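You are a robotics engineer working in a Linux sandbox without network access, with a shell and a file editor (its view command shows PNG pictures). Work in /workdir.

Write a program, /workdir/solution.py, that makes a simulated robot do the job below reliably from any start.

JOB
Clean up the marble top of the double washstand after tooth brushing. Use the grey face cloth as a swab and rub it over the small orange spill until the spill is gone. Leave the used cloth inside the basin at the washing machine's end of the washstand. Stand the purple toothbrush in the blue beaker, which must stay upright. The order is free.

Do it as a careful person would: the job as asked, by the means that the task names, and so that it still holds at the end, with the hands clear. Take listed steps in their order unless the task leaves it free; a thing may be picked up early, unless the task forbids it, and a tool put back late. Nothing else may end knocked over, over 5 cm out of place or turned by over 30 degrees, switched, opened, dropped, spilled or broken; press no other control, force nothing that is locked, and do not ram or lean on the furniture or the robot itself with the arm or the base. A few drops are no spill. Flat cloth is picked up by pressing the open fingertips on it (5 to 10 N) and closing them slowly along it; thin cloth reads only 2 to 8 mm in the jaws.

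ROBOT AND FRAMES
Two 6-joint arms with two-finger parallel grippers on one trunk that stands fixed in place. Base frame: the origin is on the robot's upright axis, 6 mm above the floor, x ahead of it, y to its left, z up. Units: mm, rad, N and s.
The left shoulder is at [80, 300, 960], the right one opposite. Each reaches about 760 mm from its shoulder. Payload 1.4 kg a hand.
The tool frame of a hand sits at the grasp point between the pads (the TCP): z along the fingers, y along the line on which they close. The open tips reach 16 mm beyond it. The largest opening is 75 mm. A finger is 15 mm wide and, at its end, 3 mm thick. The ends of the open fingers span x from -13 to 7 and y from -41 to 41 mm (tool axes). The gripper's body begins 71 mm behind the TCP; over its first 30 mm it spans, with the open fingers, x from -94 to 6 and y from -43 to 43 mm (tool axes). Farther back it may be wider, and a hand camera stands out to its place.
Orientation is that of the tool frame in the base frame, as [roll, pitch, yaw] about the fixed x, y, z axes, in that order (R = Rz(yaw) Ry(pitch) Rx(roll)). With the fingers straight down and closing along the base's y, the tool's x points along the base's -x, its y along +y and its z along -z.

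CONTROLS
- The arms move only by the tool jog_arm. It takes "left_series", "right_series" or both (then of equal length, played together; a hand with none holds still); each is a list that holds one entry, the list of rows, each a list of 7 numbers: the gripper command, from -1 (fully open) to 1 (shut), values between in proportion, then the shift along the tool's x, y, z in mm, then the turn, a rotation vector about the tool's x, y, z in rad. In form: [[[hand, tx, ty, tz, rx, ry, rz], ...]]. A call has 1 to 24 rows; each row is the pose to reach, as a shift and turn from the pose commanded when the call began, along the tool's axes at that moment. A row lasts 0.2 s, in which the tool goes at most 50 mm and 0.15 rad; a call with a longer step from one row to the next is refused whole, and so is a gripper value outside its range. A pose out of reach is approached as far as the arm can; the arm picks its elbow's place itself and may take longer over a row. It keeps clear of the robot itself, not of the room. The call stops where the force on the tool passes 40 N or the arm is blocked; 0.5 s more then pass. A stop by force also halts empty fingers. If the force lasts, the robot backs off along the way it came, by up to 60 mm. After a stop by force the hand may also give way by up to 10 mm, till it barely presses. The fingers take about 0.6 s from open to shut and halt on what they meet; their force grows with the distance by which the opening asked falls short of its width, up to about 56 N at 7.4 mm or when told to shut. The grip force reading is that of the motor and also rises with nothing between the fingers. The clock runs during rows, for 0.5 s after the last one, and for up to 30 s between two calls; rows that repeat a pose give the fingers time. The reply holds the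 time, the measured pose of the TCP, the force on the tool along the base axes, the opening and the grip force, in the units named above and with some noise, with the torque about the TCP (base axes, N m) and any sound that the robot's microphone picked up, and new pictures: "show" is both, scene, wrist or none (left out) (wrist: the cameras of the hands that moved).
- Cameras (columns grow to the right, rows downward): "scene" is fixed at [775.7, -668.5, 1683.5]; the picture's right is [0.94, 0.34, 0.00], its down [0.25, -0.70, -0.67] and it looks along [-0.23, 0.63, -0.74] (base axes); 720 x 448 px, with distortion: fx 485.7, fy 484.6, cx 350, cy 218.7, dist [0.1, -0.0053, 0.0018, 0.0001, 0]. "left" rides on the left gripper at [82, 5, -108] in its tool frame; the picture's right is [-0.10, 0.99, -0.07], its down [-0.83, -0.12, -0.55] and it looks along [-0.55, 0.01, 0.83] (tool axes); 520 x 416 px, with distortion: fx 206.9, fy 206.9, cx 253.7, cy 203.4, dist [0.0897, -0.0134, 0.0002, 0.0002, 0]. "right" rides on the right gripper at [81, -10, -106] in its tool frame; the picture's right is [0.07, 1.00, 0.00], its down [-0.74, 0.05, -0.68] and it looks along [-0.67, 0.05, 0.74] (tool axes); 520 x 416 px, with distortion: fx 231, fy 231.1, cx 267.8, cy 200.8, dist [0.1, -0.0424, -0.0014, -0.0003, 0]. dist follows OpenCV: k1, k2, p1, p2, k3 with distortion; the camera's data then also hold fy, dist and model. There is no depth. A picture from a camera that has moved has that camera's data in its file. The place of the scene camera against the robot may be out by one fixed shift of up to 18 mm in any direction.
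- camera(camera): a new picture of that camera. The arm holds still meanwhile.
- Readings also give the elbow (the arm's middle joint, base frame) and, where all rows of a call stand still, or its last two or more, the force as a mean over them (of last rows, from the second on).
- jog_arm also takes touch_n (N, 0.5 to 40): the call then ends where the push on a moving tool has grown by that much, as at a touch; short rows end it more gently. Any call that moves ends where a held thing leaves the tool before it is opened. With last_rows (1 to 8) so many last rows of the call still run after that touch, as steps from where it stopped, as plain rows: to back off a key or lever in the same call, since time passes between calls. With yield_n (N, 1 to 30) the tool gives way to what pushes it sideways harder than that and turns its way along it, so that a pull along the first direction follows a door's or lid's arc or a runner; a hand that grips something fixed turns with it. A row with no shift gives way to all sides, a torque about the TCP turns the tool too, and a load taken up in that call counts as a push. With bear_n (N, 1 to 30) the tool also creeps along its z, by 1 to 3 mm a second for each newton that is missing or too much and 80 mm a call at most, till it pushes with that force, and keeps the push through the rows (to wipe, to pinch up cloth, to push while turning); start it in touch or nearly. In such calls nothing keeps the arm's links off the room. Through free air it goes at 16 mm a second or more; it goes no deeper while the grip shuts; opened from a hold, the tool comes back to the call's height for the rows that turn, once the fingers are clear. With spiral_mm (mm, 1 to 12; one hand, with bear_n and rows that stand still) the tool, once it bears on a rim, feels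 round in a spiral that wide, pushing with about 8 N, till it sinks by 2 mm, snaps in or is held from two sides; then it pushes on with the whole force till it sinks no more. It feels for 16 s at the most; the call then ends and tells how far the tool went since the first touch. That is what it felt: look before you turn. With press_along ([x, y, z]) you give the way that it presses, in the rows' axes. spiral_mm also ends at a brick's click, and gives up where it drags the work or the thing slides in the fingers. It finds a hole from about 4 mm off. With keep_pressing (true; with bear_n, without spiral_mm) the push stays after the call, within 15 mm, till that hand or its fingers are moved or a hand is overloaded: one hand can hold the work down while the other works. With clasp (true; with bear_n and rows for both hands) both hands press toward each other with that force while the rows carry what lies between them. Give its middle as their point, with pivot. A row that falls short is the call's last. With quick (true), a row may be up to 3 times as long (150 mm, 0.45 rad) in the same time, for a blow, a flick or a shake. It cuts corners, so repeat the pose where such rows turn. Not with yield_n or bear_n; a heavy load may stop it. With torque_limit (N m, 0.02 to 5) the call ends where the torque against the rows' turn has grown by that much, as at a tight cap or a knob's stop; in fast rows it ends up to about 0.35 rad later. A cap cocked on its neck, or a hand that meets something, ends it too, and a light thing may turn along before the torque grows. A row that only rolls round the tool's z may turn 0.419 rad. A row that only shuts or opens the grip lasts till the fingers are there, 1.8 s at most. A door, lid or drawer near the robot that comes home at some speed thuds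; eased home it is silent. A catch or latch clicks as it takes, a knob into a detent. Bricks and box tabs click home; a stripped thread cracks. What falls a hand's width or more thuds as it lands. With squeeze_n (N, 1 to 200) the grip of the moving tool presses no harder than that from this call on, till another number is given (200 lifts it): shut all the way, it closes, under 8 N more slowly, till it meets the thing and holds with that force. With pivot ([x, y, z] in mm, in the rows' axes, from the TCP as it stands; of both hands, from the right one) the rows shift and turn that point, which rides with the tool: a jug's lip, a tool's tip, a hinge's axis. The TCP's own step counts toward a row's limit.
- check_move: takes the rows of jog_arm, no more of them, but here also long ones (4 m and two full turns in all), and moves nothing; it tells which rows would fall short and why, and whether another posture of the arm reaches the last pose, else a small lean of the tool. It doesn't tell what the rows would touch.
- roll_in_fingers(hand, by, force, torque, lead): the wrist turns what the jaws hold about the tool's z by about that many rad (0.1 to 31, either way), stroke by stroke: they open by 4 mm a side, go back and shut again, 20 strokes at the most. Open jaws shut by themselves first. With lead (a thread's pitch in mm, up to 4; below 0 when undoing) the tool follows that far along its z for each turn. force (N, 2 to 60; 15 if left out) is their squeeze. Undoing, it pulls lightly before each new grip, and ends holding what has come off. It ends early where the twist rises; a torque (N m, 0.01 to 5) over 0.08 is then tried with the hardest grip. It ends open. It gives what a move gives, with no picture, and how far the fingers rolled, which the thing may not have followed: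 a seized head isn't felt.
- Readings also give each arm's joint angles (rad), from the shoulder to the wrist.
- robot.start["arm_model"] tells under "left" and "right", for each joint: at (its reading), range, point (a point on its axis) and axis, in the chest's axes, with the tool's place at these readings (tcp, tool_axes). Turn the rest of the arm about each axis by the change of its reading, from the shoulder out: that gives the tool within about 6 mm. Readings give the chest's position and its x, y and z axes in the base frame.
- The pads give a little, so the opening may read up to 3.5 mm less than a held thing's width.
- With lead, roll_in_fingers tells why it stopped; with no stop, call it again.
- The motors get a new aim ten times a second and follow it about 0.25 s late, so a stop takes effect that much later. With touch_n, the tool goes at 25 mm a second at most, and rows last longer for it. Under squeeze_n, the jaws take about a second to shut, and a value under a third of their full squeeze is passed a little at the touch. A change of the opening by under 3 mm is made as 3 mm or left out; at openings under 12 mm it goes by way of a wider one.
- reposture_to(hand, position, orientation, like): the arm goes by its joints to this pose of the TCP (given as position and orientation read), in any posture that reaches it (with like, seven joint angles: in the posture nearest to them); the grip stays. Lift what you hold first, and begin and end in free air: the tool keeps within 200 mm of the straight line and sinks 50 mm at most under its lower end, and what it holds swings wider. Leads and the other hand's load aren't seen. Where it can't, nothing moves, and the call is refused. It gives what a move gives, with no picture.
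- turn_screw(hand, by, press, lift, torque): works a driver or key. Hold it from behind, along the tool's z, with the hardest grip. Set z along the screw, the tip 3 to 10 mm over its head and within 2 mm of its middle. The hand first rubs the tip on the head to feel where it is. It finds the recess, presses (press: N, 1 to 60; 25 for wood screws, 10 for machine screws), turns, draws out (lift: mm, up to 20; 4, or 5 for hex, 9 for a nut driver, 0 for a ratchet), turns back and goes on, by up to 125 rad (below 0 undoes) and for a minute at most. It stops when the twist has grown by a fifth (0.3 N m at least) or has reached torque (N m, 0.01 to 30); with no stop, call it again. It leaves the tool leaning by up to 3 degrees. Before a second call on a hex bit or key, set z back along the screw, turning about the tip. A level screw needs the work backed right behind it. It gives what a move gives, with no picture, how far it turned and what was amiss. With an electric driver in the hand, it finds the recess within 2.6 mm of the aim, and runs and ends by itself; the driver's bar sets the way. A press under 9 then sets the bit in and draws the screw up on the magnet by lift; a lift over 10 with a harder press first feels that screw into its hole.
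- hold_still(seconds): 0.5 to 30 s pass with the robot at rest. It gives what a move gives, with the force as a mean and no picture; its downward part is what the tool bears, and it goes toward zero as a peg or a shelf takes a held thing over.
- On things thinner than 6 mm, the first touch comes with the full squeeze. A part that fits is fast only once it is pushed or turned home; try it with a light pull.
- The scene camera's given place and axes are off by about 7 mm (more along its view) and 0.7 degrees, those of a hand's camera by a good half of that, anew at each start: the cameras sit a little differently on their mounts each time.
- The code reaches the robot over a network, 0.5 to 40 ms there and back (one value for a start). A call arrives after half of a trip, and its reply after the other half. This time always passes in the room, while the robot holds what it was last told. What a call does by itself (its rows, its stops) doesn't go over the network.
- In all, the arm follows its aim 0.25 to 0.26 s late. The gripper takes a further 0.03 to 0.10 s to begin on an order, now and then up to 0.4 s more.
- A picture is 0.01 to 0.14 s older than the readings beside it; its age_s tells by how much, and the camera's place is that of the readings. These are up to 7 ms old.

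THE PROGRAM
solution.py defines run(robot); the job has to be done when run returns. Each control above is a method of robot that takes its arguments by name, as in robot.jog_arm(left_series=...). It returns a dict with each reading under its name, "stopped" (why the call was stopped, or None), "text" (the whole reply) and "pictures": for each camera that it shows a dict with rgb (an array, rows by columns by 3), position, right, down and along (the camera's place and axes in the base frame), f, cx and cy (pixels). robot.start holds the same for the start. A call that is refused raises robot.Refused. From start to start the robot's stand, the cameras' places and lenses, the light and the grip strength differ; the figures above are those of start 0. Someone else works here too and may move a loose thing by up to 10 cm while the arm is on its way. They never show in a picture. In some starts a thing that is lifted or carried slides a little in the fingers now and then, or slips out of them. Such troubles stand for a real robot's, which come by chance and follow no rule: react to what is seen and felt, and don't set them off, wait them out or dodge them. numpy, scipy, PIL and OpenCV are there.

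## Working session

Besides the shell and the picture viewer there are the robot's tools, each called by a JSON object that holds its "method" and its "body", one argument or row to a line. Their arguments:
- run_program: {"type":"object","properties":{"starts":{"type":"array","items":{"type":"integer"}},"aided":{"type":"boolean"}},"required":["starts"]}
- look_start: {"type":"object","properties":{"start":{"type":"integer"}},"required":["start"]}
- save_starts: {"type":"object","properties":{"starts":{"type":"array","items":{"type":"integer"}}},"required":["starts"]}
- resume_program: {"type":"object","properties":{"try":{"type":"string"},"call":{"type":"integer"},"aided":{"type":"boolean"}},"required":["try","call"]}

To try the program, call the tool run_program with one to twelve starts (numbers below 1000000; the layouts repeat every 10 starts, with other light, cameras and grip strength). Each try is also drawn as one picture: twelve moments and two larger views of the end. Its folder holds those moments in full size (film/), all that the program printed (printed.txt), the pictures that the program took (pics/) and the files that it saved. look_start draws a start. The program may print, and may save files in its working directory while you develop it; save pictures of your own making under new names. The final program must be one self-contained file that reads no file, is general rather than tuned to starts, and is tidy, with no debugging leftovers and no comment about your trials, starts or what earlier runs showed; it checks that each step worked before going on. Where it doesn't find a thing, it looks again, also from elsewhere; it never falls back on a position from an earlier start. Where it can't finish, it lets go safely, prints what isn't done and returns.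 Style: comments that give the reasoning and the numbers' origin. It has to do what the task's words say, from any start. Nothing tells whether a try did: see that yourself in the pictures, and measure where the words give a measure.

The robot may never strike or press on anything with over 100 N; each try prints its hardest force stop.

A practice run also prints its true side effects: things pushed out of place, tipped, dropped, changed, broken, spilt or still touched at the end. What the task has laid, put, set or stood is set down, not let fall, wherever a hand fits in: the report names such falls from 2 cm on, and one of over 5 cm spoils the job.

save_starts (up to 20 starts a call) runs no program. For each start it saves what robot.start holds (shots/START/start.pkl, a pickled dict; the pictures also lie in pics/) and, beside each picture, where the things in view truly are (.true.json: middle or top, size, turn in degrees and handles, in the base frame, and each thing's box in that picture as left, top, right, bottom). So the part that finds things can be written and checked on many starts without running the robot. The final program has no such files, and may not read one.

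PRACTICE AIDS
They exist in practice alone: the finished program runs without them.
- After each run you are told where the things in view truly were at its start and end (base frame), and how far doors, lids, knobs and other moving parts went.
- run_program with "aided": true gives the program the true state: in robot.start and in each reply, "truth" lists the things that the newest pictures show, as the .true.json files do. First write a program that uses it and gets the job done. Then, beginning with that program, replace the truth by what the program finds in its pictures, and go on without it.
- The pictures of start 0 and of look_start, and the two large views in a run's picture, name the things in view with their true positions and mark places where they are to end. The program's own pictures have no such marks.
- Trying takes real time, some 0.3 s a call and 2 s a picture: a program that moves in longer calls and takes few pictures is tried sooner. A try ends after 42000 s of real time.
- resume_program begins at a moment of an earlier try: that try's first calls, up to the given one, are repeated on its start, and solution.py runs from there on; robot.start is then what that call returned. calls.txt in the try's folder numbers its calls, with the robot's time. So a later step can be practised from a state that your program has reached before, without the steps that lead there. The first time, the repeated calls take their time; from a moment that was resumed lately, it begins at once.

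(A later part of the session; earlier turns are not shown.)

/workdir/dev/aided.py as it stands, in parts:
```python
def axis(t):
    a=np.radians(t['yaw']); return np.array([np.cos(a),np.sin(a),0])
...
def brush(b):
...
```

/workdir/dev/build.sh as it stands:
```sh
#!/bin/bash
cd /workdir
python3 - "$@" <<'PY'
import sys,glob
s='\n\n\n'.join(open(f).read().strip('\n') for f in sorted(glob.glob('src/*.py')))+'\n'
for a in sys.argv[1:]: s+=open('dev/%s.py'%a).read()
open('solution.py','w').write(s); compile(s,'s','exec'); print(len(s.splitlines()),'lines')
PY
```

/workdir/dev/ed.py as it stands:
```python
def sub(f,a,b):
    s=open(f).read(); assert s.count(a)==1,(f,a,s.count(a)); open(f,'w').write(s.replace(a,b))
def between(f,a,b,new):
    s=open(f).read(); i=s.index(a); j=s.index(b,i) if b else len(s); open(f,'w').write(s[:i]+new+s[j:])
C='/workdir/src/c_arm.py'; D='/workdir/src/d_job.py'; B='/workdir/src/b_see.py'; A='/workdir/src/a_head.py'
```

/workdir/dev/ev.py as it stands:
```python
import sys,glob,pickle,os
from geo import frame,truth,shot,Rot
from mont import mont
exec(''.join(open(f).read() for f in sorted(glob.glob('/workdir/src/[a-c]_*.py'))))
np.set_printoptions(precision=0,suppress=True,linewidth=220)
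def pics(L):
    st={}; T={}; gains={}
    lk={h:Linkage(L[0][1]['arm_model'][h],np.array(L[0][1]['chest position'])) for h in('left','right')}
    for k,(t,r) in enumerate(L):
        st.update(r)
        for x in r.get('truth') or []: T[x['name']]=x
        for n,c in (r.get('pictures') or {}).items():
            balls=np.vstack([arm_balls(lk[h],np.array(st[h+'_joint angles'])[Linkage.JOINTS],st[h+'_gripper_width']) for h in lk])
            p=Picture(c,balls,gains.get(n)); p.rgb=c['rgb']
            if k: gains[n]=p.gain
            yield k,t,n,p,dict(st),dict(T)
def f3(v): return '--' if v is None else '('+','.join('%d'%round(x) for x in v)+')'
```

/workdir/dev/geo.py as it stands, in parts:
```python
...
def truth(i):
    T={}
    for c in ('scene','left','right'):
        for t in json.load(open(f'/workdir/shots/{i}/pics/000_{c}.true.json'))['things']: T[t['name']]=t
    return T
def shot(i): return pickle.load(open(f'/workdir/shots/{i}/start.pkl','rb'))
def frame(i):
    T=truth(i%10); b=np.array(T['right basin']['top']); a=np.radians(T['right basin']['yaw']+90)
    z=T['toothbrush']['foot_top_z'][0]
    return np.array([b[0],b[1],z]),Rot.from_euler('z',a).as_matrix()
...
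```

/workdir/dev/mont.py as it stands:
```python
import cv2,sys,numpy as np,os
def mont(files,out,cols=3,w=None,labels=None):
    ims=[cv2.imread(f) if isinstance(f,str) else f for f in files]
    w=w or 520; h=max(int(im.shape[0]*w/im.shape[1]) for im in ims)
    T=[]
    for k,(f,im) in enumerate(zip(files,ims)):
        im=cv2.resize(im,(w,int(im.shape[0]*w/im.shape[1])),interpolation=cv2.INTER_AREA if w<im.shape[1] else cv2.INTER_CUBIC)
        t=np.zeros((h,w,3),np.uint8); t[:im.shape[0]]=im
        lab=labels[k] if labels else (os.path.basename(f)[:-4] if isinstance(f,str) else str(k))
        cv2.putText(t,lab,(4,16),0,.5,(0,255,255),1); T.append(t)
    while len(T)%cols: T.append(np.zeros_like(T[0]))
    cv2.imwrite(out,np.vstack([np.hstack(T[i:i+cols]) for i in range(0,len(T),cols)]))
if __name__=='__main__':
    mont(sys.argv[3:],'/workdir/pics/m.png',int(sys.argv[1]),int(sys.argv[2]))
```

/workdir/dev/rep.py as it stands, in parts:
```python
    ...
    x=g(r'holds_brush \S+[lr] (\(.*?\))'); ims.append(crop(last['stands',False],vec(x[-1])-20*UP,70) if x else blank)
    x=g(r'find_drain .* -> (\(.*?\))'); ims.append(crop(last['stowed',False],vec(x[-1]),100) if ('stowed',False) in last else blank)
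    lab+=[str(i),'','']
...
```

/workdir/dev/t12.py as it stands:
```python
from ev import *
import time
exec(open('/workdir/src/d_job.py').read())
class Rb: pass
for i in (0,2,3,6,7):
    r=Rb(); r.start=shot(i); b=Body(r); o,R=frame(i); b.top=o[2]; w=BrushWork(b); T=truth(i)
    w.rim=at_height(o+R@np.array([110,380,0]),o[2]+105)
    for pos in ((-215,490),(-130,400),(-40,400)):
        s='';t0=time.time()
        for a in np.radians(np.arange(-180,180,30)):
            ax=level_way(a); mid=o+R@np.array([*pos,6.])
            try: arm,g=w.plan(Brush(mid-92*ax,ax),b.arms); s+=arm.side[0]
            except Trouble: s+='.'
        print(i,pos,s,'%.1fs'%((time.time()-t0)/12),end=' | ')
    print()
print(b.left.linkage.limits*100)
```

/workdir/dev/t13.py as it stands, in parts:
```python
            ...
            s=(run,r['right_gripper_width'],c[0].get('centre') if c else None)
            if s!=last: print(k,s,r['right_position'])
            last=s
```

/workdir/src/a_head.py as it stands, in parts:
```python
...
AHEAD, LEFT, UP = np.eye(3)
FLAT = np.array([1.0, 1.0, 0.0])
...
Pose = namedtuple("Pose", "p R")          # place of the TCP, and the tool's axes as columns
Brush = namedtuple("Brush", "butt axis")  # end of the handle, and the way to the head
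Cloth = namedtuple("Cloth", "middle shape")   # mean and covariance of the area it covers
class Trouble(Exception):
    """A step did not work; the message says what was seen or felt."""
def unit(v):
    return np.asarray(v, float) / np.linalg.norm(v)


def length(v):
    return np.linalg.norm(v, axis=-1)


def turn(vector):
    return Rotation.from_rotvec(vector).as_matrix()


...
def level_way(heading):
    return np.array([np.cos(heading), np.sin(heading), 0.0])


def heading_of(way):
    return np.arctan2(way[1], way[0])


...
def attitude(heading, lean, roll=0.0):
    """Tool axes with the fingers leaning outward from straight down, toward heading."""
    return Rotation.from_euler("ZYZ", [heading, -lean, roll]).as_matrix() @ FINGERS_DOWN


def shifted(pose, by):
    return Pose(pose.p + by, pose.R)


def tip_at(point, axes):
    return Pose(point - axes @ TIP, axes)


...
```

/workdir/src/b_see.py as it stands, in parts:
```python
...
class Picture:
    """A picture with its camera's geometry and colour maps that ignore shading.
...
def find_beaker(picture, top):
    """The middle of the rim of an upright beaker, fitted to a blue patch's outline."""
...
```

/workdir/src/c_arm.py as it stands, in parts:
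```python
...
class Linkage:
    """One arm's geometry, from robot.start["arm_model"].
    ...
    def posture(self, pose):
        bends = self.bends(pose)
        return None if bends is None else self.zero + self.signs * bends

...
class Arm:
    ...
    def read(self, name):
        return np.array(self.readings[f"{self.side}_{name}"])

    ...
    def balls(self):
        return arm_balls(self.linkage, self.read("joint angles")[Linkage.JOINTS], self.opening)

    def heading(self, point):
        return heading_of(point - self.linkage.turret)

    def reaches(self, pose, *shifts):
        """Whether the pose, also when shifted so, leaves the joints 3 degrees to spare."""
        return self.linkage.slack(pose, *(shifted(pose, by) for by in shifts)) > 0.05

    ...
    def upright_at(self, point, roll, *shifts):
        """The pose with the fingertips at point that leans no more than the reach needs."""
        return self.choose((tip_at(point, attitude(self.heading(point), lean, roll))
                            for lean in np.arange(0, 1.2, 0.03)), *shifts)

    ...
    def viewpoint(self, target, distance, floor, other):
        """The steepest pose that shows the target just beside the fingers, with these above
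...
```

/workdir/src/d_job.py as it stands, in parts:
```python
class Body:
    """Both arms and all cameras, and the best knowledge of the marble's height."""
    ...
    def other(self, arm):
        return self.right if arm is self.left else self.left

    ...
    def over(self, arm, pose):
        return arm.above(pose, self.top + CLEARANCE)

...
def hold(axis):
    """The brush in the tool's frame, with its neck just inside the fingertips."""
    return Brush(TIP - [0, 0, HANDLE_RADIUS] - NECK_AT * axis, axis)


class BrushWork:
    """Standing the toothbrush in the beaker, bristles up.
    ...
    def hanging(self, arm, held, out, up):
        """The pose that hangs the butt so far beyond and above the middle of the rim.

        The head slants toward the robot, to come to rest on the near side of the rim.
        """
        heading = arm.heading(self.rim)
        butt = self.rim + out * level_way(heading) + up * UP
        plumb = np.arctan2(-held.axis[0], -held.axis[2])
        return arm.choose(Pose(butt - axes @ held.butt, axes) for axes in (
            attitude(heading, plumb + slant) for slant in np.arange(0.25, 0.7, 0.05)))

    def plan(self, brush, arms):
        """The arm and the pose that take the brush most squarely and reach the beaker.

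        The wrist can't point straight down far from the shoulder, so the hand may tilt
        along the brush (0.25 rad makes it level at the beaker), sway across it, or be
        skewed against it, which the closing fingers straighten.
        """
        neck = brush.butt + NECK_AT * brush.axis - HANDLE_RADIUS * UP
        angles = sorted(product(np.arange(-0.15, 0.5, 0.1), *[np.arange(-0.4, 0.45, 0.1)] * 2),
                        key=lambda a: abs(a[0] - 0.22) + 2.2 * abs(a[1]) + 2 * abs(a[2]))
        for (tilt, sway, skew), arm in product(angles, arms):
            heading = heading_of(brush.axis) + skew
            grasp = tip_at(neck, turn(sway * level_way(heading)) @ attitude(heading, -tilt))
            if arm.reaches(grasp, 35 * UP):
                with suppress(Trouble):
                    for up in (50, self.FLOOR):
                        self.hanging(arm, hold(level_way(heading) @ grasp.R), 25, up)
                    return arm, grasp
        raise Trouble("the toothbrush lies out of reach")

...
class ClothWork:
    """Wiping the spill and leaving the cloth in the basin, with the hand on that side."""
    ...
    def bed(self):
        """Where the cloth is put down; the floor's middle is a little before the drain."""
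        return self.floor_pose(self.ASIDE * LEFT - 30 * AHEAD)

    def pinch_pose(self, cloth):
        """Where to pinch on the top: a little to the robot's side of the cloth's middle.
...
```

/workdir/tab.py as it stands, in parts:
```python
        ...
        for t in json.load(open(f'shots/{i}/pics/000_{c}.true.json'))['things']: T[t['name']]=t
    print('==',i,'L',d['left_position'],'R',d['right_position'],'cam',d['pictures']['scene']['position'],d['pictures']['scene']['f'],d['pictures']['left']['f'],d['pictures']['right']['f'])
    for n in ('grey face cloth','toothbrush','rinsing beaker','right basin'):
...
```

{"method": "run_program", "body": {
  "starts": [11,12,14,15,16,17,18,19]
}}

```text
start 11: the program ran to its end; ended at 197 s after 136 calls; force stops 0; side effects: none; picture: runs/015_start11/film.png
truly, at the start (base frame, mm): grey face cloth middle [377.0, -242.0, 876.0], its own corners [[332.0, -180.0, 838.0], [335.0, -310.0, 837.0], [447.0, -299.0, 885.0], [436.0, -170.0, 886.0]], 75% lying open; right basin top [589.0, -229.0, 753.0], turned -86.0 degrees; toothbrush middle [339.0, 228.0, 882.0], turned -79.0 degrees; rinsing beaker middle [671.0, 153.0, 926.0], turned -80.0 degrees; right basin stopper middle [609.0, -228.0, 765.0], slid to 15.0 (shut 0.0, open 15.0); left basin stopper middle [551.0, 540.0, 765.0], slid to 15.0 (shut 0.0, open 15.0)
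truly, at the end (base frame, mm): grey face cloth middle [577.0, -153.0, 770.0], its own corners [[578.0, -247.0, 752.0], [626.0, -199.0, 750.0], [596.0, -63.0, 789.0], [550.0, -133.0, 767.0]], 61% lying open; right basin top [589.0, -229.0, 753.0], turned -86.0 degrees; toothbrush middle [647.0, 155.0, 957.0], turned 176.0 degrees; rinsing beaker middle [671.0, 153.0, 926.0], turned -80.0 degrees; top vanity drawer middle [501.0, 145.0, 759.0], slid to 0.0 (shut 0.0, open 336.0)
truly, parts that move: right basin stopper slides from 0 (shut) to 15 (open) mm: 15 at the start, 15 to 15 on the way, 15 at the end; left basin stopper slides from 0 (shut) to 15 (open) mm: 15 at the start, 15 to 15 on the way, 15 at the end; top vanity drawer slides from 0 (shut) to 336 (open) mm: 0 at the start, 0 to 0 on the way, 0 at the end; right basin tap lever turns from 0 (shut) to 28 (open) degrees: -0 at the start, -0 to -0 on the way, -0 at the end; second vanity drawer slides from 0 (shut) to 336 (open) mm: 0 at the start, 0 to 0 on the way, 0 at the end; lavender soap pump slides from 0 (shut) to 12 (open) mm: -0 at the start, -0 to -0 on the way, -0 at the end; right basin tap head turns from -60 (shut) to 60 (open) degrees: 22 at the start, 22 to 22 on the way, 22 at the end; left basin tap lever turns from 0 (shut) to 28 (open) degrees: -0 at the start, -0 to -0 on the way, -0 at the end
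SAB cloth_carry
Trouble: sabotage drop.
Trouble: the cloth was lost on the way to the spill.

start 12: the program ran to its end; ended at 250 s after 169 calls; force stops 0; side effects: none; picture: runs/015_start12/film.png
truly, at the start (base frame, mm): grey face cloth middle [429.0, -365.0, 863.0], its own corners [[391.0, -299.0, 825.0], [381.0, -429.0, 824.0], [493.0, -429.0, 872.0], [496.0, -300.0, 872.0]], 75% lying open; right basin top [642.0, -375.0, 739.0], turned -92.0 degrees; toothbrush middle [436.0, 103.0, 868.0], turned -87.0 degrees; rinsing beaker middle [754.0, -19.0, 913.0], turned -93.0 degrees; right basin stopper middle [662.0, -375.0, 752.0], slid to 15.0 (shut 0.0, open 15.0); left basin stopper middle [683.0, 394.0, 752.0], slid to 15.0 (shut 0.0, open 15.0); top vanity drawer middle [592.0, 6.0, 746.0], slid to 0.0 (shut 0.0, open 336.0); right basin tap lever middle [793.0, -400.0, 1001.0], turned to -0.0 degrees (shut 0.0, open 28.0)
truly, at the end (base frame, mm): grey face cloth middle [623.0, -346.0, 748.0], its own corners [[612.0, -412.0, 741.0], [679.0, -314.0, 740.0], [560.0, -353.0, 757.0], [616.0, -359.0, 739.0]], 42% lying open; right basin top [642.0, -375.0, 739.0], turned -92.0 degrees; toothbrush middle [733.0, -29.0, 943.0], turned -156.0 degrees; rinsing beaker middle [754.0, -19.0, 913.0], turned -93.0 degrees
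truly, parts that move: right basin stopper slides from 0 (shut) to 15 (open) mm: 15 at the start, 15 to 15 on the way, 15 at the end; left basin stopper slides from 0 (shut) to 15 (open) mm: 15 at the start, 15 to 15 on the way, 15 at the end; top vanity drawer slides from 0 (shut) to 336 (open) mm: 0 at the start, 0 to 0 on the way, 0 at the end; right basin tap lever turns from 0 (shut) to 28 (open) degrees: -0 at the start, -0 to -0 on the way, -0 at the end; left basin tap lever turns from 0 (shut) to 28 (open) degrees: -0 at the start, -0 to -0 on the way, -0 at the end; second vanity drawer slides from 0 (shut) to 336 (open) mm: 0 at the start, 0 to 0 on the way, 0 at the end; right basin tap head turns from -60 (shut) to 60 (open) degrees: 22 at the start, 22 to 22 on the way, 22 at the end; lavender soap pump slides from 0 (shut) to 12 (open) mm: -0 at the start, -0 to -0 on the way, -0 at the end
SAB cloth_wipe
Trouble: the toothbrush is not to be seen.
Trouble: sabotage drop.

start 14: the program ran to its end; ended at 211 s after 138 calls; force stops 0; side effects: none; picture: runs/015_start14/film.png
truly, at the start (base frame, mm): grey face cloth middle [378.0, -247.0, 873.0], its own corners [[335.0, -184.0, 834.0], [333.0, -314.0, 834.0], [445.0, -307.0, 881.0], [439.0, -178.0, 882.0]], 75% lying open; right basin top [590.0, -243.0, 749.0], turned -88.0 degrees; toothbrush middle [352.0, 238.0, 878.0], turned -90.0 degrees; rinsing beaker middle [678.0, 157.0, 923.0], turned -99.0 degrees; top vanity drawer middle [515.0, 134.0, 756.0], slid to 0.0 (shut 0.0, open 336.0); right basin stopper middle [610.0, -242.0, 761.0], slid to 15.0 (shut 0.0, open 15.0); second vanity drawer middle [506.0, 134.0, 572.0], slid to 0.0 (shut 0.0, open 336.0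)
truly, at the end (base frame, mm): grey face cloth middle [604.0, -220.0, 765.0], its own corners [[633.0, -264.0, 746.0], [652.0, -235.0, 765.0], [589.0, -143.0, 756.0], [584.0, -191.0, 748.0]], 37% lying open; right basin top [590.0, -243.0, 749.0], turned -88.0 degrees; toothbrush middle [654.0, 160.0, 953.0], turned 172.0 degrees; rinsing beaker middle [678.0, 157.0, 923.0], turned -99.0 degrees; top vanity drawer middle [515.0, 134.0, 756.0], slid to 0.0 (shut 0.0, open 336.0)
truly, parts that move: top vanity drawer slides from 0 (shut) to 336 (open) mm: 0 at the start, 0 to 0 on the way, 0 at the end; right basin stopper slides from 0 (shut) to 15 (open) mm: 15 at the start, 15 to 15 on the way, 15 at the end; second vanity drawer slides from 0 (shut) to 336 (open) mm: 0 at the start, 0 to 0 on the way, 0 at the end; right basin tap lever turns from 0 (shut) to 28 (open) degrees: -0 at the start, -0 to -0 on the way, -0 at the end; left basin stopper slides from 0 (shut) to 15 (open) mm: 15 at the start, 15 to 15 on the way, 15 at the end; right basin tap head turns from -60 (shut) to 60 (open) degrees: 22 at the start, 22 to 22 on the way, 22 at the end; lavender soap pump slides from 0 (shut) to 12 (open) mm: -0 at the start, -0 to -0 on the way, -0 at the end; left basin tap head turns from -60 (shut) to 60 (open) degrees: 58 at the start, 58 to 58 on the way, 58 at the end
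SAB cloth_basin
Trouble: sabotage drop.

start 15: the program ran to its end; ended at 202 s after 138 calls; force stops 0; side effects: none; picture: runs/015_start15/film.png
truly, at the start (base frame, mm): grey face cloth middle [451.0, -275.0, 861.0], its own corners [[410.0, -211.0, 822.0], [405.0, -341.0, 822.0], [517.0, -337.0, 869.0], [515.0, -208.0, 870.0]], 75% lying open; right basin top [663.0, -277.0, 737.0], turned -89.0 degrees; toothbrush middle [441.0, 191.0, 866.0], turned -94.0 degrees; rinsing beaker middle [777.0, 84.0, 911.0], turned -101.0 degrees; right basin stopper middle [683.0, -277.0, 749.0], slid to 15.0 (shut 0.0, open 15.0); top vanity drawer middle [600.0, 102.0, 744.0], slid to 0.0 (shut 0.0, open 336.0); left basin stopper middle [677.0, 493.0, 749.0], slid to 15.0 (shut 0.0, open 15.0); second vanity drawer middle [590.0, 102.0, 561.0], slid to 0.0 (shut 0.0, open 336.0); right basin tap lever middle [815.0, -297.0, 999.0], turned to -0.0 degrees (shut 0.0, open 28.0)
truly, at the end (base frame, mm): grey face cloth middle [647.0, -229.0, 748.0], its own corners [[647.0, -254.0, 740.0], [678.0, -277.0, 731.0], [654.0, -155.0, 752.0], [614.0, -193.0, 748.0]], 30% lying open; right basin top [663.0, -277.0, 737.0], turned -89.0 degrees; toothbrush middle [757.0, 91.0, 944.0], turned 175.0 degrees; rinsing beaker middle [777.0, 85.0, 911.0], turned -102.0 degrees
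truly, parts that move: right basin stopper slides from 0 (shut) to 15 (open) mm: 15 at the start, 15 to 15 on the way, 15 at the end; top vanity drawer slides from 0 (shut) to 336 (open) mm: 0 at the start, 0 to 0 on the way, 0 at the end; left basin stopper slides from 0 (shut) to 15 (open) mm: 15 at the start, 15 to 15 on the way, 15 at the end; second vanity drawer slides from 0 (shut) to 336 (open) mm: 0 at the start, 0 to 0 on the way, 0 at the end; right basin tap lever turns from 0 (shut) to 28 (open) degrees: -0 at the start, -0 to -0 on the way, -0 at the end; left basin tap lever turns from 0 (shut) to 28 (open) degrees: -0 at the start, -0 to -0 on the way, -0 at the end; lavender soap pump slides from 0 (shut) to 12 (open) mm: -0 at the start, -0 to -0 on the way, -0 at the end; left basin tap head turns from -60 (shut) to 60 (open) degrees: 58 at the start, 58 to 58 on the way, 58 at the end
SAB brush_mid
Trouble: sabotage drop.

start 16: the program ran to its end; ended at 205 s after 118 calls; force stops 0; side effects: none; picture: runs/015_start16/film.png
truly, at the start (base frame, mm): grey face cloth middle [386.0, -587.0, 895.0], its own corners [[399.0, -575.0, 890.0], [370.0, -653.0, 878.0], [361.0, -625.0, 876.0], [442.0, -551.0, 883.0]], 39% lying open; right basin top [593.0, -584.0, 753.0], turned -90.0 degrees; toothbrush middle [385.0, -71.0, 882.0], turned -90.0 degrees; rinsing beaker middle [705.0, -189.0, 926.0], turned -89.0 degrees; top vanity drawer middle [535.0, -204.0, 760.0], slid to 0.0 (shut 0.0, open 336.0); second vanity drawer middle [525.0, -204.0, 576.0], slid to 0.0 (shut 0.0, open 336.0); right basin stopper middle [613.0, -584.0, 765.0], slid to 15.0 (shut 0.0, open 15.0)
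truly, at the end (base frame, mm): grey face cloth middle [409.0, -597.0, 904.0], its own corners [[453.0, -621.0, 884.0], [392.0, -640.0, 888.0], [383.0, -613.0, 889.0], [466.0, -568.0, 932.0]], 32% lying open; right basin top [593.0, -584.0, 753.0], turned -90.0 degrees; toothbrush middle [381.0, -63.0, 882.0], turned -90.0 degrees; rinsing beaker middle [705.0, -189.0, 926.0], turned -89.0 degrees; top vanity drawer middle [535.0, -204.0, 760.0], slid to 0.0 (shut 0.0, open 336.0)
truly, parts that move: top vanity drawer slides from 0 (shut) to 336 (open) mm: 0 at the start, 0 to 0 on the way, 0 at the end; second vanity drawer slides from 0 (shut) to 336 (open) mm: 0 at the start, 0 to 0 on the way, 0 at the end; right basin stopper slides from 0 (shut) to 15 (open) mm: 15 at the start, 15 to 15 on the way, 15 at the end; nail lamp sixty seconds button slides from 0 (shut) to 3 (open) mm: -0 at the start, -0 to -0 on the way, -0 at the end; left basin stopper slides from 0 (shut) to 15 (open) mm: 15 at the start, 15 to 15 on the way, 15 at the end; left basin tap lever turns from 0 (shut) to 28 (open) degrees: -0 at the start, -0 to -0 on the way, -0 at the end; lavender soap pump slides from 0 (shut) to 12 (open) mm: -0 at the start, -0 to -0 on the way, -0 at the end; left basin tap head turns from -60 (shut) to 60 (open) degrees: 58 at the start, 58 to 58 on the way, 58 at the end
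SAB giveup
Trouble: sabotage.
Trouble: sabotage.
Trouble: sabotage.
Trouble: sabotage.
Trouble: sabotage.
Not done: the toothbrush is not seen standing in the beaker.
Trouble: sabotage.
Trouble: sabotage.
Trouble: sabotage.
Not done: the cloth is not seen in the basin.

start 17: the program ran to its end; ended at 215 s after 146 calls; force stops 0; side effects: none; picture: runs/015_start17/film.png
truly, at the start (base frame, mm): grey face cloth middle [450.0, -222.0, 860.0], its own corners [[417.0, -153.0, 822.0], [397.0, -282.0, 821.0], [508.0, -291.0, 869.0], [521.0, -162.0, 870.0]], 75% lying open; right basin top [661.0, -248.0, 737.0], turned -96.0 degrees; toothbrush middle [514.0, 272.0, 866.0], turned -81.0 degrees; rinsing beaker middle [795.0, 117.0, 910.0], turned -93.0 degrees; right basin stopper middle [681.0, -251.0, 749.0], slid to 15.0 (shut 0.0, open 15.0); top vanity drawer middle [641.0, 135.0, 743.0], slid to 0.0 (shut 0.0, open 336.0); right basin tap lever middle [810.0, -285.0, 998.0], turned to -0.0 degrees (shut 0.0, open 28.0); second vanity drawer middle [632.0, 136.0, 560.0], slid to 0.0 (shut 0.0, open 336.0)
truly, at the end (base frame, mm): grey face cloth middle [645.0, -190.0, 751.0], its own corners [[633.0, -245.0, 761.0], [671.0, -186.0, 737.0], [616.0, -178.0, 746.0], [611.0, -238.0, 743.0]], 27% lying open; right basin top [661.0, -248.0, 737.0], turned -96.0 degrees; toothbrush middle [772.0, 124.0, 941.0], turned 164.0 degrees; rinsing beaker middle [795.0, 117.0, 910.0], turned -93.0 degrees
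truly, parts that move: right basin stopper slides from 0 (shut) to 15 (open) mm: 15 at the start, 15 to 15 on the way, 15 at the end; top vanity drawer slides from 0 (shut) to 336 (open) mm: 0 at the start, 0 to 0 on the way, 0 at the end; right basin tap lever turns from 0 (shut) to 28 (open) degrees: -0 at the start, -0 to -0 on the way, -0 at the end; second vanity drawer slides from 0 (shut) to 336 (open) mm: 0 at the start, 0 to 0 on the way, 0 at the end; left basin stopper slides from 0 (shut) to 15 (open) mm: 15 at the start, 15 to 15 on the way, 15 at the end; lavender soap pump slides from 0 (shut) to 12 (open) mm: -0 at the start, -0 to -0 on the way, -0 at the end; left basin tap lever turns from 0 (shut) to 28 (open) degrees: -0 at the start, -0 to -0 on the way, -0 at the end; left basin tap head turns from -60 (shut) to 60 (open) degrees: 58 at the start, 58 to 58 on the way, 58 at the end
SAB cloth_carry2
Trouble: sabotage drop.

start 18: the program ran to its end; ended at 200 s after 136 calls; force stops 0; side effects: none; picture: runs/015_start18/film.png
truly, at the start (base frame, mm): grey face cloth middle [452.0, -266.0, 860.0], its own corners [[405.0, -206.0, 822.0], [412.0, -336.0, 821.0], [523.0, -321.0, 869.0], [508.0, -192.0, 869.0]], 75% lying open; right basin top [663.0, -246.0, 736.0], turned -84.0 degrees; toothbrush middle [385.0, 223.0, 865.0], turned -84.0 degrees; rinsing beaker middle [712.0, 156.0, 910.0], turned -76.0 degrees; top vanity drawer middle [562.0, 124.0, 743.0], slid to 0.0 (shut 0.0, open 336.0); right basin stopper middle [683.0, -244.0, 749.0], slid to 15.0 (shut 0.0, open 15.0); left basin stopper middle [598.0, 521.0, 749.0], slid to 15.0 (shut 0.0, open 15.0); second vanity drawer middle [552.0, 123.0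, 560.0], slid to 0.0 (shut 0.0, open 336.0); left basin tap lever middle [760.0, 463.0, 998.0], turned to -0.0 degrees (shut 0.0, open 28.0); right basin tap lever middle [816.0, -251.0, 998.0], turned to -0.0 degrees (shut 0.0, open 28.0)
truly, at the end (base frame, mm): grey face cloth middle [644.0, -204.0, 755.0], its own corners [[641.0, -252.0, 740.0], [707.0, -247.0, 751.0], [648.0, -119.0, 752.0], [642.0, -155.0, 747.0]], 48% lying open; right basin top [663.0, -246.0, 736.0], turned -84.0 degrees; toothbrush middle [694.0, 141.0, 940.0], turned -139.0 degrees; rinsing beaker middle [712.0, 156.0, 910.0], turned -76.0 degrees
truly, parts that move: top vanity drawer slides from 0 (shut) to 336 (open) mm: 0 at the start, 0 to 0 on the way, 0 at the end; right basin stopper slides from 0 (shut) to 15 (open) mm: 15 at the start, 15 to 15 on the way, 15 at the end; left basin stopper slides from 0 (shut) to 15 (open) mm: 15 at the start, 15 to 15 on the way, 15 at the end; second vanity drawer slides from 0 (shut) to 336 (open) mm: 0 at the start, 0 to 0 on the way, 0 at the end; left basin tap lever turns from 0 (shut) to 28 (open) degrees: -0 at the start, -0 to -0 on the way, -0 at the end; right basin tap lever turns from 0 (shut) to 28 (open) degrees: -0 at the start, -0 to -0 on the way, -0 at the end; left basin tap head turns from -60 (shut) to 60 (open) degrees: 58 at the start, 58 to 58 on the way, 58 at the end; lavender soap pump slides from 0 (shut) to 12 (open) mm: -0 at the start, -0 to -0 on the way, -0 at the end
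SAB brush_stage
  !! 20 heard thud
Trouble: sabotage drop.

start 19: the program ran to its end; ended at 167 s after 124 calls; force stops 0; side effects: none; picture: runs/015_start19/film.png
truly, at the start (base frame, mm): grey face cloth middle [434.0, -236.0, 879.0], its own corners [[509.0, -222.0, 890.0], [415.0, -310.0, 873.0], [427.0, -293.0, 873.0], [458.0, -167.0, 876.0]], 49% lying open; right basin top [657.0, -296.0, 748.0], turned -88.0 degrees; toothbrush middle [422.0, 206.0, 877.0], turned -90.0 degrees; rinsing beaker middle [773.0, 83.0, 922.0], turned -73.0 degrees; top vanity drawer middle [585.0, 82.0, 755.0], slid to 0.0 (shut 0.0, open 336.0); right basin stopper middle [677.0, -295.0, 760.0], slid to 15.0 (shut 0.0, open 15.0); talc jar lid middle [552.0, -333.0, 506.0], turned -88.0 degrees
truly, at the end (base frame, mm): grey face cloth middle [623.0, -271.0, 766.0], its own corners [[632.0, -192.0, 775.0], [650.0, -279.0, 745.0], [641.0, -273.0, 750.0], [595.0, -254.0, 758.0]], 20% lying open; right basin top [657.0, -296.0, 748.0], turned -88.0 degrees; toothbrush middle [743.0, 84.0, 961.0], turned 153.0 degrees; rinsing beaker middle [773.0, 83.0, 922.0], turned -73.0 degrees
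truly, parts that move: top vanity drawer slides from 0 (shut) to 336 (open) mm: 0 at the start, 0 to 0 on the way, 0 at the end; right basin stopper slides from 0 (shut) to 15 (open) mm: 15 at the start, 15 to 15 on the way, 15 at the end; right basin tap lever turns from 0 (shut) to 28 (open) degrees: -0 at the start, -0 to -0 on the way, -0 at the end; right basin tap head turns from -60 (shut) to 60 (open) degrees: 22 at the start, 22 to 22 on the way, 22 at the end; right basin plug rod slides from 0 (shut) to 35 (open) mm: -0 at the start, -0 to -0 on the way, -0 at the end; second vanity drawer slides from 0 (shut) to 336 (open) mm: 0 at the start, 0 to 0 on the way, 0 at the end; left basin stopper slides from 0 (shut) to 15 (open) mm: 15 at the start, 15 to 15 on the way, 15 at the end; left basin tap lever turns from 0 (shut) to 28 (open) degrees: -0 at the start, -0 to -0 on the way, -0 at the end
SAB blind
```

```bash
cd /workdir/dev; python3 rep.py 015 | cut -c1-220; cp ../pics/m.png ../pics/m1.png; awk '/BrushWork.line_up/,/ClothWork.wipe/' ../runs/015_start19/out.txt | grep -v '>>\|find_beaker' | cut -c1-150; grep -B8 'toothbrush is not' ../runs/015_start12/out.txt | cut -c1-130; python3 neck.py 015; ls ../runs/015_start19/film
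```

```text
11 arm [('l', '4.9')] looks 4 top ['867.5', '872.5'] lineup ['sr'] ['-24', '-24'] pinch [('13', '2.3')] stains ['()'] bed ['0.5 6.1'] ['Trouble: sabotage drop.', 'Trouble: the cloth was lost on the way to the spill.']
12 arm [('r', '5.0')] looks 7 top ['862.1', '863.3'] lineup ['sl'] ['-27', '-27'] pinch [('12', '6.9')] stains ['n872(8,1,0)', '()'] bed ['2.1 5.5'] ['Trouble: the toothbrush is not to be seen.', 'Trouble: sabotage drop.
14 arm [('l', '5.1')] looks 4 top ['864.1', '870.3'] lineup ['sr'] ['-25', '-25'] pinch [('9', '8.4')] stains ['()'] bed ['0.9 6.2'] ['Trouble: sabotage drop.']
15 arm [('l', '5.0')] looks 8 top ['859.6', '872.3'] lineup ['sl'] ['-32', '-32'] pinch [('14', '2.5')] stains ['()'] bed ['1.0 5.9'] ['Trouble: sabotage drop.']
16 arm [('r', '4.9')] looks 4 top ['869.7', '875.5'] lineup [] [] pinch [('8', '2.6')] stains ['()'] bed ['1.6 6.1'] ['Trouble: sabotage.', 'Trouble: sabotage.', 'Trouble: sabotage.', 'Trouble: sabotage.', 'Trouble: sabo
17 arm [('l', '5.2')] looks 4 top ['846.9', '858.8'] lineup ['sr'] ['-16', '-16'] pinch [('10', '3.6')] stains ['()'] bed ['2.0 6.1'] ['Trouble: sabotage drop.']
18 arm [('l', '5.0')] looks 8 top ['860.4', '870.2'] lineup ['sl'] ['-18', '-11'] pinch [('13', '5.7')] stains ['()'] bed ['1.1 5.4'] ['  !! 20 heard thud', 'Trouble: sabotage drop.']
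19 arm [('l', '5.0')] looks 6 top ['858.5', '870.2'] lineup ['r'] ['-24', '-24'] pinch [('8', '4.3')] stains ['()'] bed ['2.0 4.9'] []
[28] move l P(557,133,1132) -> -- e(0,1,0) lean 1.57 F(1,0,2) w5.0
[29] move r P(490,-74,1158) -> -- e(-1,-3,1) lean 0.85 F(-8,-4,-8) w74.9
[32] move l P(724,80,1143) -> -- e(-3,1,4) lean 1.57 F(-13,5,-5) w5.0
[34] gauge scene right -> (-1,-8,42) r(761,67,973) heldB(118,0,40)(-97,0,-24)
[35] move l P(724,89,1131) -> -- e(0,-4,-13) lean 1.57 F(10,-3,2) w5.0
[37] gauge scene right -> (-3,-5,9) r(762,67,973) heldB(118,0,40)(-97,0,-24)
[37] line_up  -> r(762,67,973)
[38] move l P(733,88,1000) -> -- e(-2,-2,8) lean 1.57 F(1,-1,1) w5.0
[40] move l P(731,86,1010) -> -- e(-1,0,-5) lean 1.57 F(3,-2,-1) w5.0
[41] grip l 34 -> -- e(-1,0,-5) lean 1.57 F(1,-1,0) w34.1
[42] move l P(722,90,1045) -> -- e(1,-2,-6) lean 1.57 F(-2,1,0) w34.1
[43] move l P(655,111,1075) -> -- e(2,-2,-6) lean 1.57 F(7,-2,2) w34.1
[43] lower r(762,67,973) -> --
[43] stand  -> --
[44] move r P(280,-330,1080) -> -- e(2,0,1) lean 0.35 F(3,-2,4) w74.9
[45] move l P(588,134,1098) -> -- e(-1,-1,3) lean 0.85 F(-10,3,-7) w74.9
[47] holds_brush pic46l (778,85,980) -> True
[47] stands  -> True
[7] move l P(399,112,1021) -> -- e(-1,0,2) lean 0.20 F(-8,5,-6) w75.0
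[8] find_brush pic8l 860.5 -> B(440,177,866)(8,-100,0)
[8] inspect B(413,190,871)(7,-100,0) -> B(440,177,866)(8,-100,0)
[8 t8.8] >> BrushWork.plan
[8] plan B(440,177,866)(8,-100,0) l r -> r P(450,51,876)
[9] move l P(280,330,1080) -> -- e(3,2,0) lean 0.35 F(2,-1,3) w75.0
[10] move r P(450,51,911) -> -- e(1,-1,3) lean 0.25 F(-12,-8,-3) w37.9
[11] find_brush pic11r 860.5 -> --
Trouble: the toothbrush is not to be seen.
11 l along 126->127 dz -0.1 tilt 0.24 sway 0.04 w 4.9 grip 58.0 Fz 7.6 dev []
12 r along 120->120 dz 0.1 tilt 0.27 sway 0.00 w 5.0 grip 56.4 Fz 5.9 dev []
14 l along 126->125 dz 0.7 tilt 0.25 sway 0.01 w 5.1 grip 50.9 Fz 7.94 dev []
15 l along 123->124 dz 0.0 tilt 0.25 sway 0.03 w 5.0 grip 57.8 Fz 5.32 dev []
15 r along 119->118 dz 3.1 tilt 0.46 sway 0.11 w 5.0 grip 58.0 Fz 7.08 dev []
16 r along 123->123 dz 0.2 tilt 0.27 sway -0.01 w 4.9 grip 54.7 Fz 8.32 dev []
17 l along 126->125 dz -0.1 tilt 0.16 sway -0.00 w 5.2 grip 53.3 Fz 5.86 dev []
18 l along 127->125 dz -0.1 tilt 0.25 sway -0.02 w 5.0 grip 59.5 Fz 6.3 dev []
18 r along 121->121 dz 7.3 tilt 0.26 sway -0.31 w 5.0 grip 59.2 Fz 4.86 dev []
19 l along 126->125 dz 0.7 tilt 0.24 sway 0.01 w 5.0 grip 58.0 Fz 5.53 dev []
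00_0s.png
01_8s.png
02_26s.png
03_34s.png
04_44s.png
05_53s.png
06_65s.png
07_82s.png
08_101s.png
09_118s.png
10_143s.png
11_167s.png
```

View /workdir/pics/m1.png

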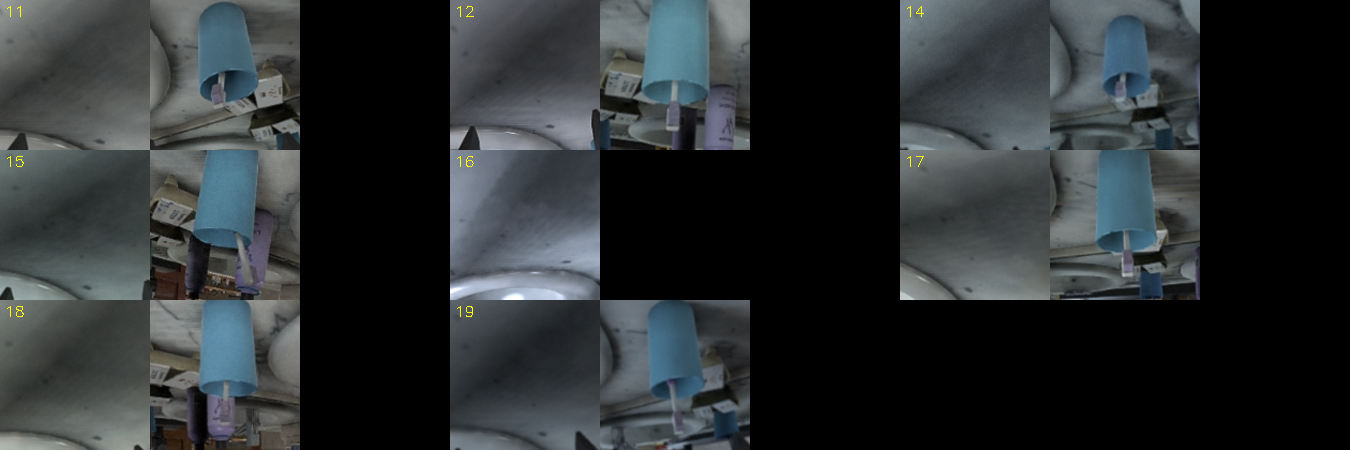

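```bash
cd /workdir/dev; sed -i "s/'stowed'/'in_basin'/g" rep.py; cat > t14.py <<'E'
from ev import *
exec(open('/workdir/src/d_job.py').read())
class Rb: pass
for i in range(10):
    o,R=frame(i); print(i,o,'%.0f'%np.degrees(heading_of(R[:,0])),'robot in ws frame',(-o@R)[:2],shot(i)['left_position'],shot(i)['right_position'])
r=Rb(); r.start=shot(0); b=Body(r)
def put(arm,pose):
    q=np.zeros(7); q[Linkage.JOINTS]=arm.linkage.posture(pose); arm.readings[arm.side+'_joint angles']=q
def test(rx,ry,yaw,z):
    R=turn(np.radians(yaw)*UP); o=-R@np.array([rx,ry,0.])+z*UP; W=lambda *p:o+R@np.array(p,float); b.top=z
    w=BrushWork(b); c=ClothWork(b); w.rim=W(130,380,105); c.drain=W(20,0,-121); st='b'
    for a in b.arms: put(a,a.home)
    try:
        for y in (605,490):
            arm,g=w.plan(Brush(W(-205,y,6),-R[:,1]),b.arms)
        st='s'; held=hold(unit(-R[:,1]@g.R*[1,0,1])); p=w.hanging(arm,held,-170,50); put(arm,p)
        st='h'; b.other(arm).viewpoint(w.rim,480,z+130,arm); put(arm,arm.home)
        st='v'; b.left.viewpoint(W(-138,357,0),300,z+130,b.right); b.right.viewpoint(c.drain,380,z+130,b.left)
        st='p'; p=c.pinch_pose(Cloth(W(-205,3,11),np.eye(3)*1100)); b.over(b.right,shifted(p,35*AHEAD))
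        st='d'; b.over(b.right,c.bed())
        st='w'; m=W(-138,357,0); way=level_way(b.right.heading(m)); t=b.right.upright_at(m,c.ROLL,40*UP,45*way,45*way-30*UP); b.over(b.right,t)
        return '%x'%int(10*np.arccos(min(1,-t.R[2,2])))
    except Trouble: return st.upper()
for rx in (-560,-590,-620,-650,-680,-710,-740):
    print(rx,' '.join(''.join(test(rx,ry,yaw,860) for ry in range(120,680,40)) for yaw in(-9,0,9)))
E
python3 t14.py
```

```text
0 [ 654. -308.  859.] 3 robot in ws frame [-637.  342.] [306.3, 299.7, 885.7] [400.4, -297.2, 885.8]
1 [ 589. -229.  874.] 4 robot in ws frame [-572.  270.] [236.2, 463.9, 1034.6] [306.2, -297.8, 884.6]
2 [ 642. -375.  860.] -2 robot in ws frame [-655.  352.] [399.2, 299.8, 886.7] [397.8, -297.4, 885.4]
3 [ 600. -496.  874.] -4 robot in ws frame [-633.  453.] [307.3, 302.3, 885.3] [304.6, -297.3, 884.4]
4 [ 590. -243.  870.] 2 robot in ws frame [-581.  263.] [299.9, 243.5, 885.4] [307.9, -300.4, 885.5]
5 [ 663. -277.  858.] 1 robot in ws frame [-658.  289.] [399.2, 300.1, 885.4] [398.5, -300.5, 884.4]
6 [ 593. -584.  874.] 0 robot in ws frame [-593.  584.] [304.4, 300.8, 887.1] [306.0, -300.2, 884.0]
7 [ 661. -248.  858.] -6 robot in ws frame [-683.  178.] [393.0, 303.6, 887.9] [394.4, -302.3, 885.7]
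8 [ 663. -246.  857.] 6 robot in ws frame [-634.  314.] [396.1, 299.1, 886.0] [398.2, -300.9, 885.0]
9 [ 657. -296.  869.] 2 robot in ws frame [-646.  319.] [306.5, 300.1, 884.9] [306.0, -300.1, 884.5]
-560 64321000000000 76532100000000 97654221000000
-590 65421000000000 86543210000000 a8765332100000
-620 76432100000000 97654321000000 b9866433221100
-650 86543210000000 a8765432110000 Wb976654332221
-680 97654321100000 W9876543321111 WWa97665443332
-710 BBBBB432211000 Wb9876BB333222 WWWa98765BBBBB
-740 BBBBBBB3322111 WWBBBBBBBBBB33 DDWWa98BBBBBBB
```

```bash
cd /workdir/dev; cat > t15.py <<'E'
from ev import *
exec(open('/workdir/src/d_job.py').read())
class Rb: pass
r=Rb(); r.start=shot(0); b=Body(r); arm=b.left
for tilt in (-.15,.05,.25,.45):
    held=hold(np.array([-np.cos(tilt),0,-np.sin(tilt)])); plumb=np.arctan2(-held.axis[0],-held.axis[2]); s=''
    for slant in (.25,.35,.45,.65):
        m=[]
        for up in (50,-108):
            ax=attitude(0,plumb+slant); ok=[d for d in range(400,900,5) if arm.reaches(Pose(arm.linkage.turret*FLAT+[d,0,963+up]-ax@held.butt,ax))]
            m.append((min(ok),max(ok)) if ok else None)
        s+=f' {slant}:{m}'
    print(tilt,s)
E=[]
for i in range(40):
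    st=shot(i); r.start=st; b=Body(r); T=truth(i); o,R=frame(i)
    p=Picture(st['pictures']['scene'],np.vstack([a.balls() for a in b.arms])); rim=find_beaker(p,865.)
    c=np.array(T['rinsing beaker']['centre'])
    if rim is not None: E.append((i,min(int(length((c-a.linkage.turret)*FLAT)) for a in b.arms),min(int(length((rim-a.linkage.turret)*FLAT)) for a in b.arms)))
print(sorted(E,key=lambda e:-e[2])[:10])
E
python3 t15.py
```

```text
-0.15  0.25:[(400, 795), (690, 805)] 0.35:[(400, 805), (735, 805)] 0.45:[(670, 810), (765, 800)] 0.65:[(770, 810), None]
0.05  0.25:[(400, 785), (570, 810)] 0.35:[(400, 805), (655, 820)] 0.45:[(400, 820), (715, 825)] 0.65:[(705, 830), (790, 820)]
0.25  0.25:[(400, 760), (400, 805)] 0.35:[(400, 790), (480, 820)] 0.45:[(400, 810), (610, 835)] 0.65:[(400, 840), (745, 845)]
0.45  0.25:[(400, 720), (400, 785)] 0.35:[(400, 755), (400, 810)] 0.45:[(400, 790), (410, 830)] 0.65:[(400, 835), (645, 855)]
[(37, 757, 761), (17, 757, 760), (27, 757, 756), (35, 748, 755), (25, 748, 753), (29, 745, 752), (39, 745, 751), (2, 748, 749), (7, 757, 745), (19, 745, 745)]
```

```bash
cd /workdir/dev; python3 - <<'E'
from ed import *
sub(D,"for slant in np.arange(0.25, 0.7, 0.05)","for slant in np.arange(0.25, 0.58, 0.05)")
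between(D,'        for (tilt, sway, skew), arm in product(angles, arms):','        raise Trouble("the toothbrush lies out','''        # The beaker's place is still unsure by 25 mm; keep that much reach if possible.
        for spare, (tilt, sway, skew), arm in product((25, 0), angles, arms):
            heading = heading_of(brush.axis) + skew
            grasp = tip_at(neck, turn(sway * level_way(heading)) @ attitude(heading, -tilt))
            if arm.reaches(grasp, 35 * UP):
                with suppress(Trouble):
                    for out, up in product((spare, -spare), (50, self.FLOOR)):
                        self.hanging(arm, hold(level_way(heading) @ grasp.R), out, up)
                    return arm, grasp
''')
E
./build.sh tracer; awk 'length>100{print FILENAME": "FNR}' ../src/*.py; python3 t14.py | tail -7; python3 t12.py | head -5
```

```text
1173 lines
-560 64321000000000 76532100000000 97654221000000
-590 65421000000000 86543210000000 a8765332100000
-620 76432100000000 97654321000000 b9866433221100
-650 86543210000000 a8765432110000 Wb976654332221
-680 97654321100000 W9876543321111 WWa97665443332
-710 aBBB5432211000 Wb987654333222 WWWa98765BBBB4
-740 BBBBBB43322111 WWb9BBBBBB3333 DDWWa987BBBBBB
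0 (-215, 490) rllllllllllr 0.0s | 0 (-130, 400) rllrrrlllllr 0.0s | 0 (-40, 400) rllr...llllr 0.1s | 
2 (-215, 490) rllllllllllr 0.0s | 2 (-130, 400) rllrrrllllrr 0.0s | 2 (-40, 400) .llr....lllr 0.1s | 
3 (-215, 490) rllrrrrlllrr 0.0s | 3 (-130, 400) llrrrrrllrrr 0.0s | 3 (-40, 400) llrrrr...rrr 0.1s | 
6 (-215, 490) rlrrrrrrrrrr 0.0s | 6 (-130, 400) llrrrrrrrrrr 0.0s | 6 (-40, 400) ..rrrr..rrrr 0.1s | 
7 (-215, 490) .lllllllllll 0.0s | 7 (-130, 400) .llll..llll. 0.1s | 7 (-40, 400) .ll......ll. 0.1s | 
```

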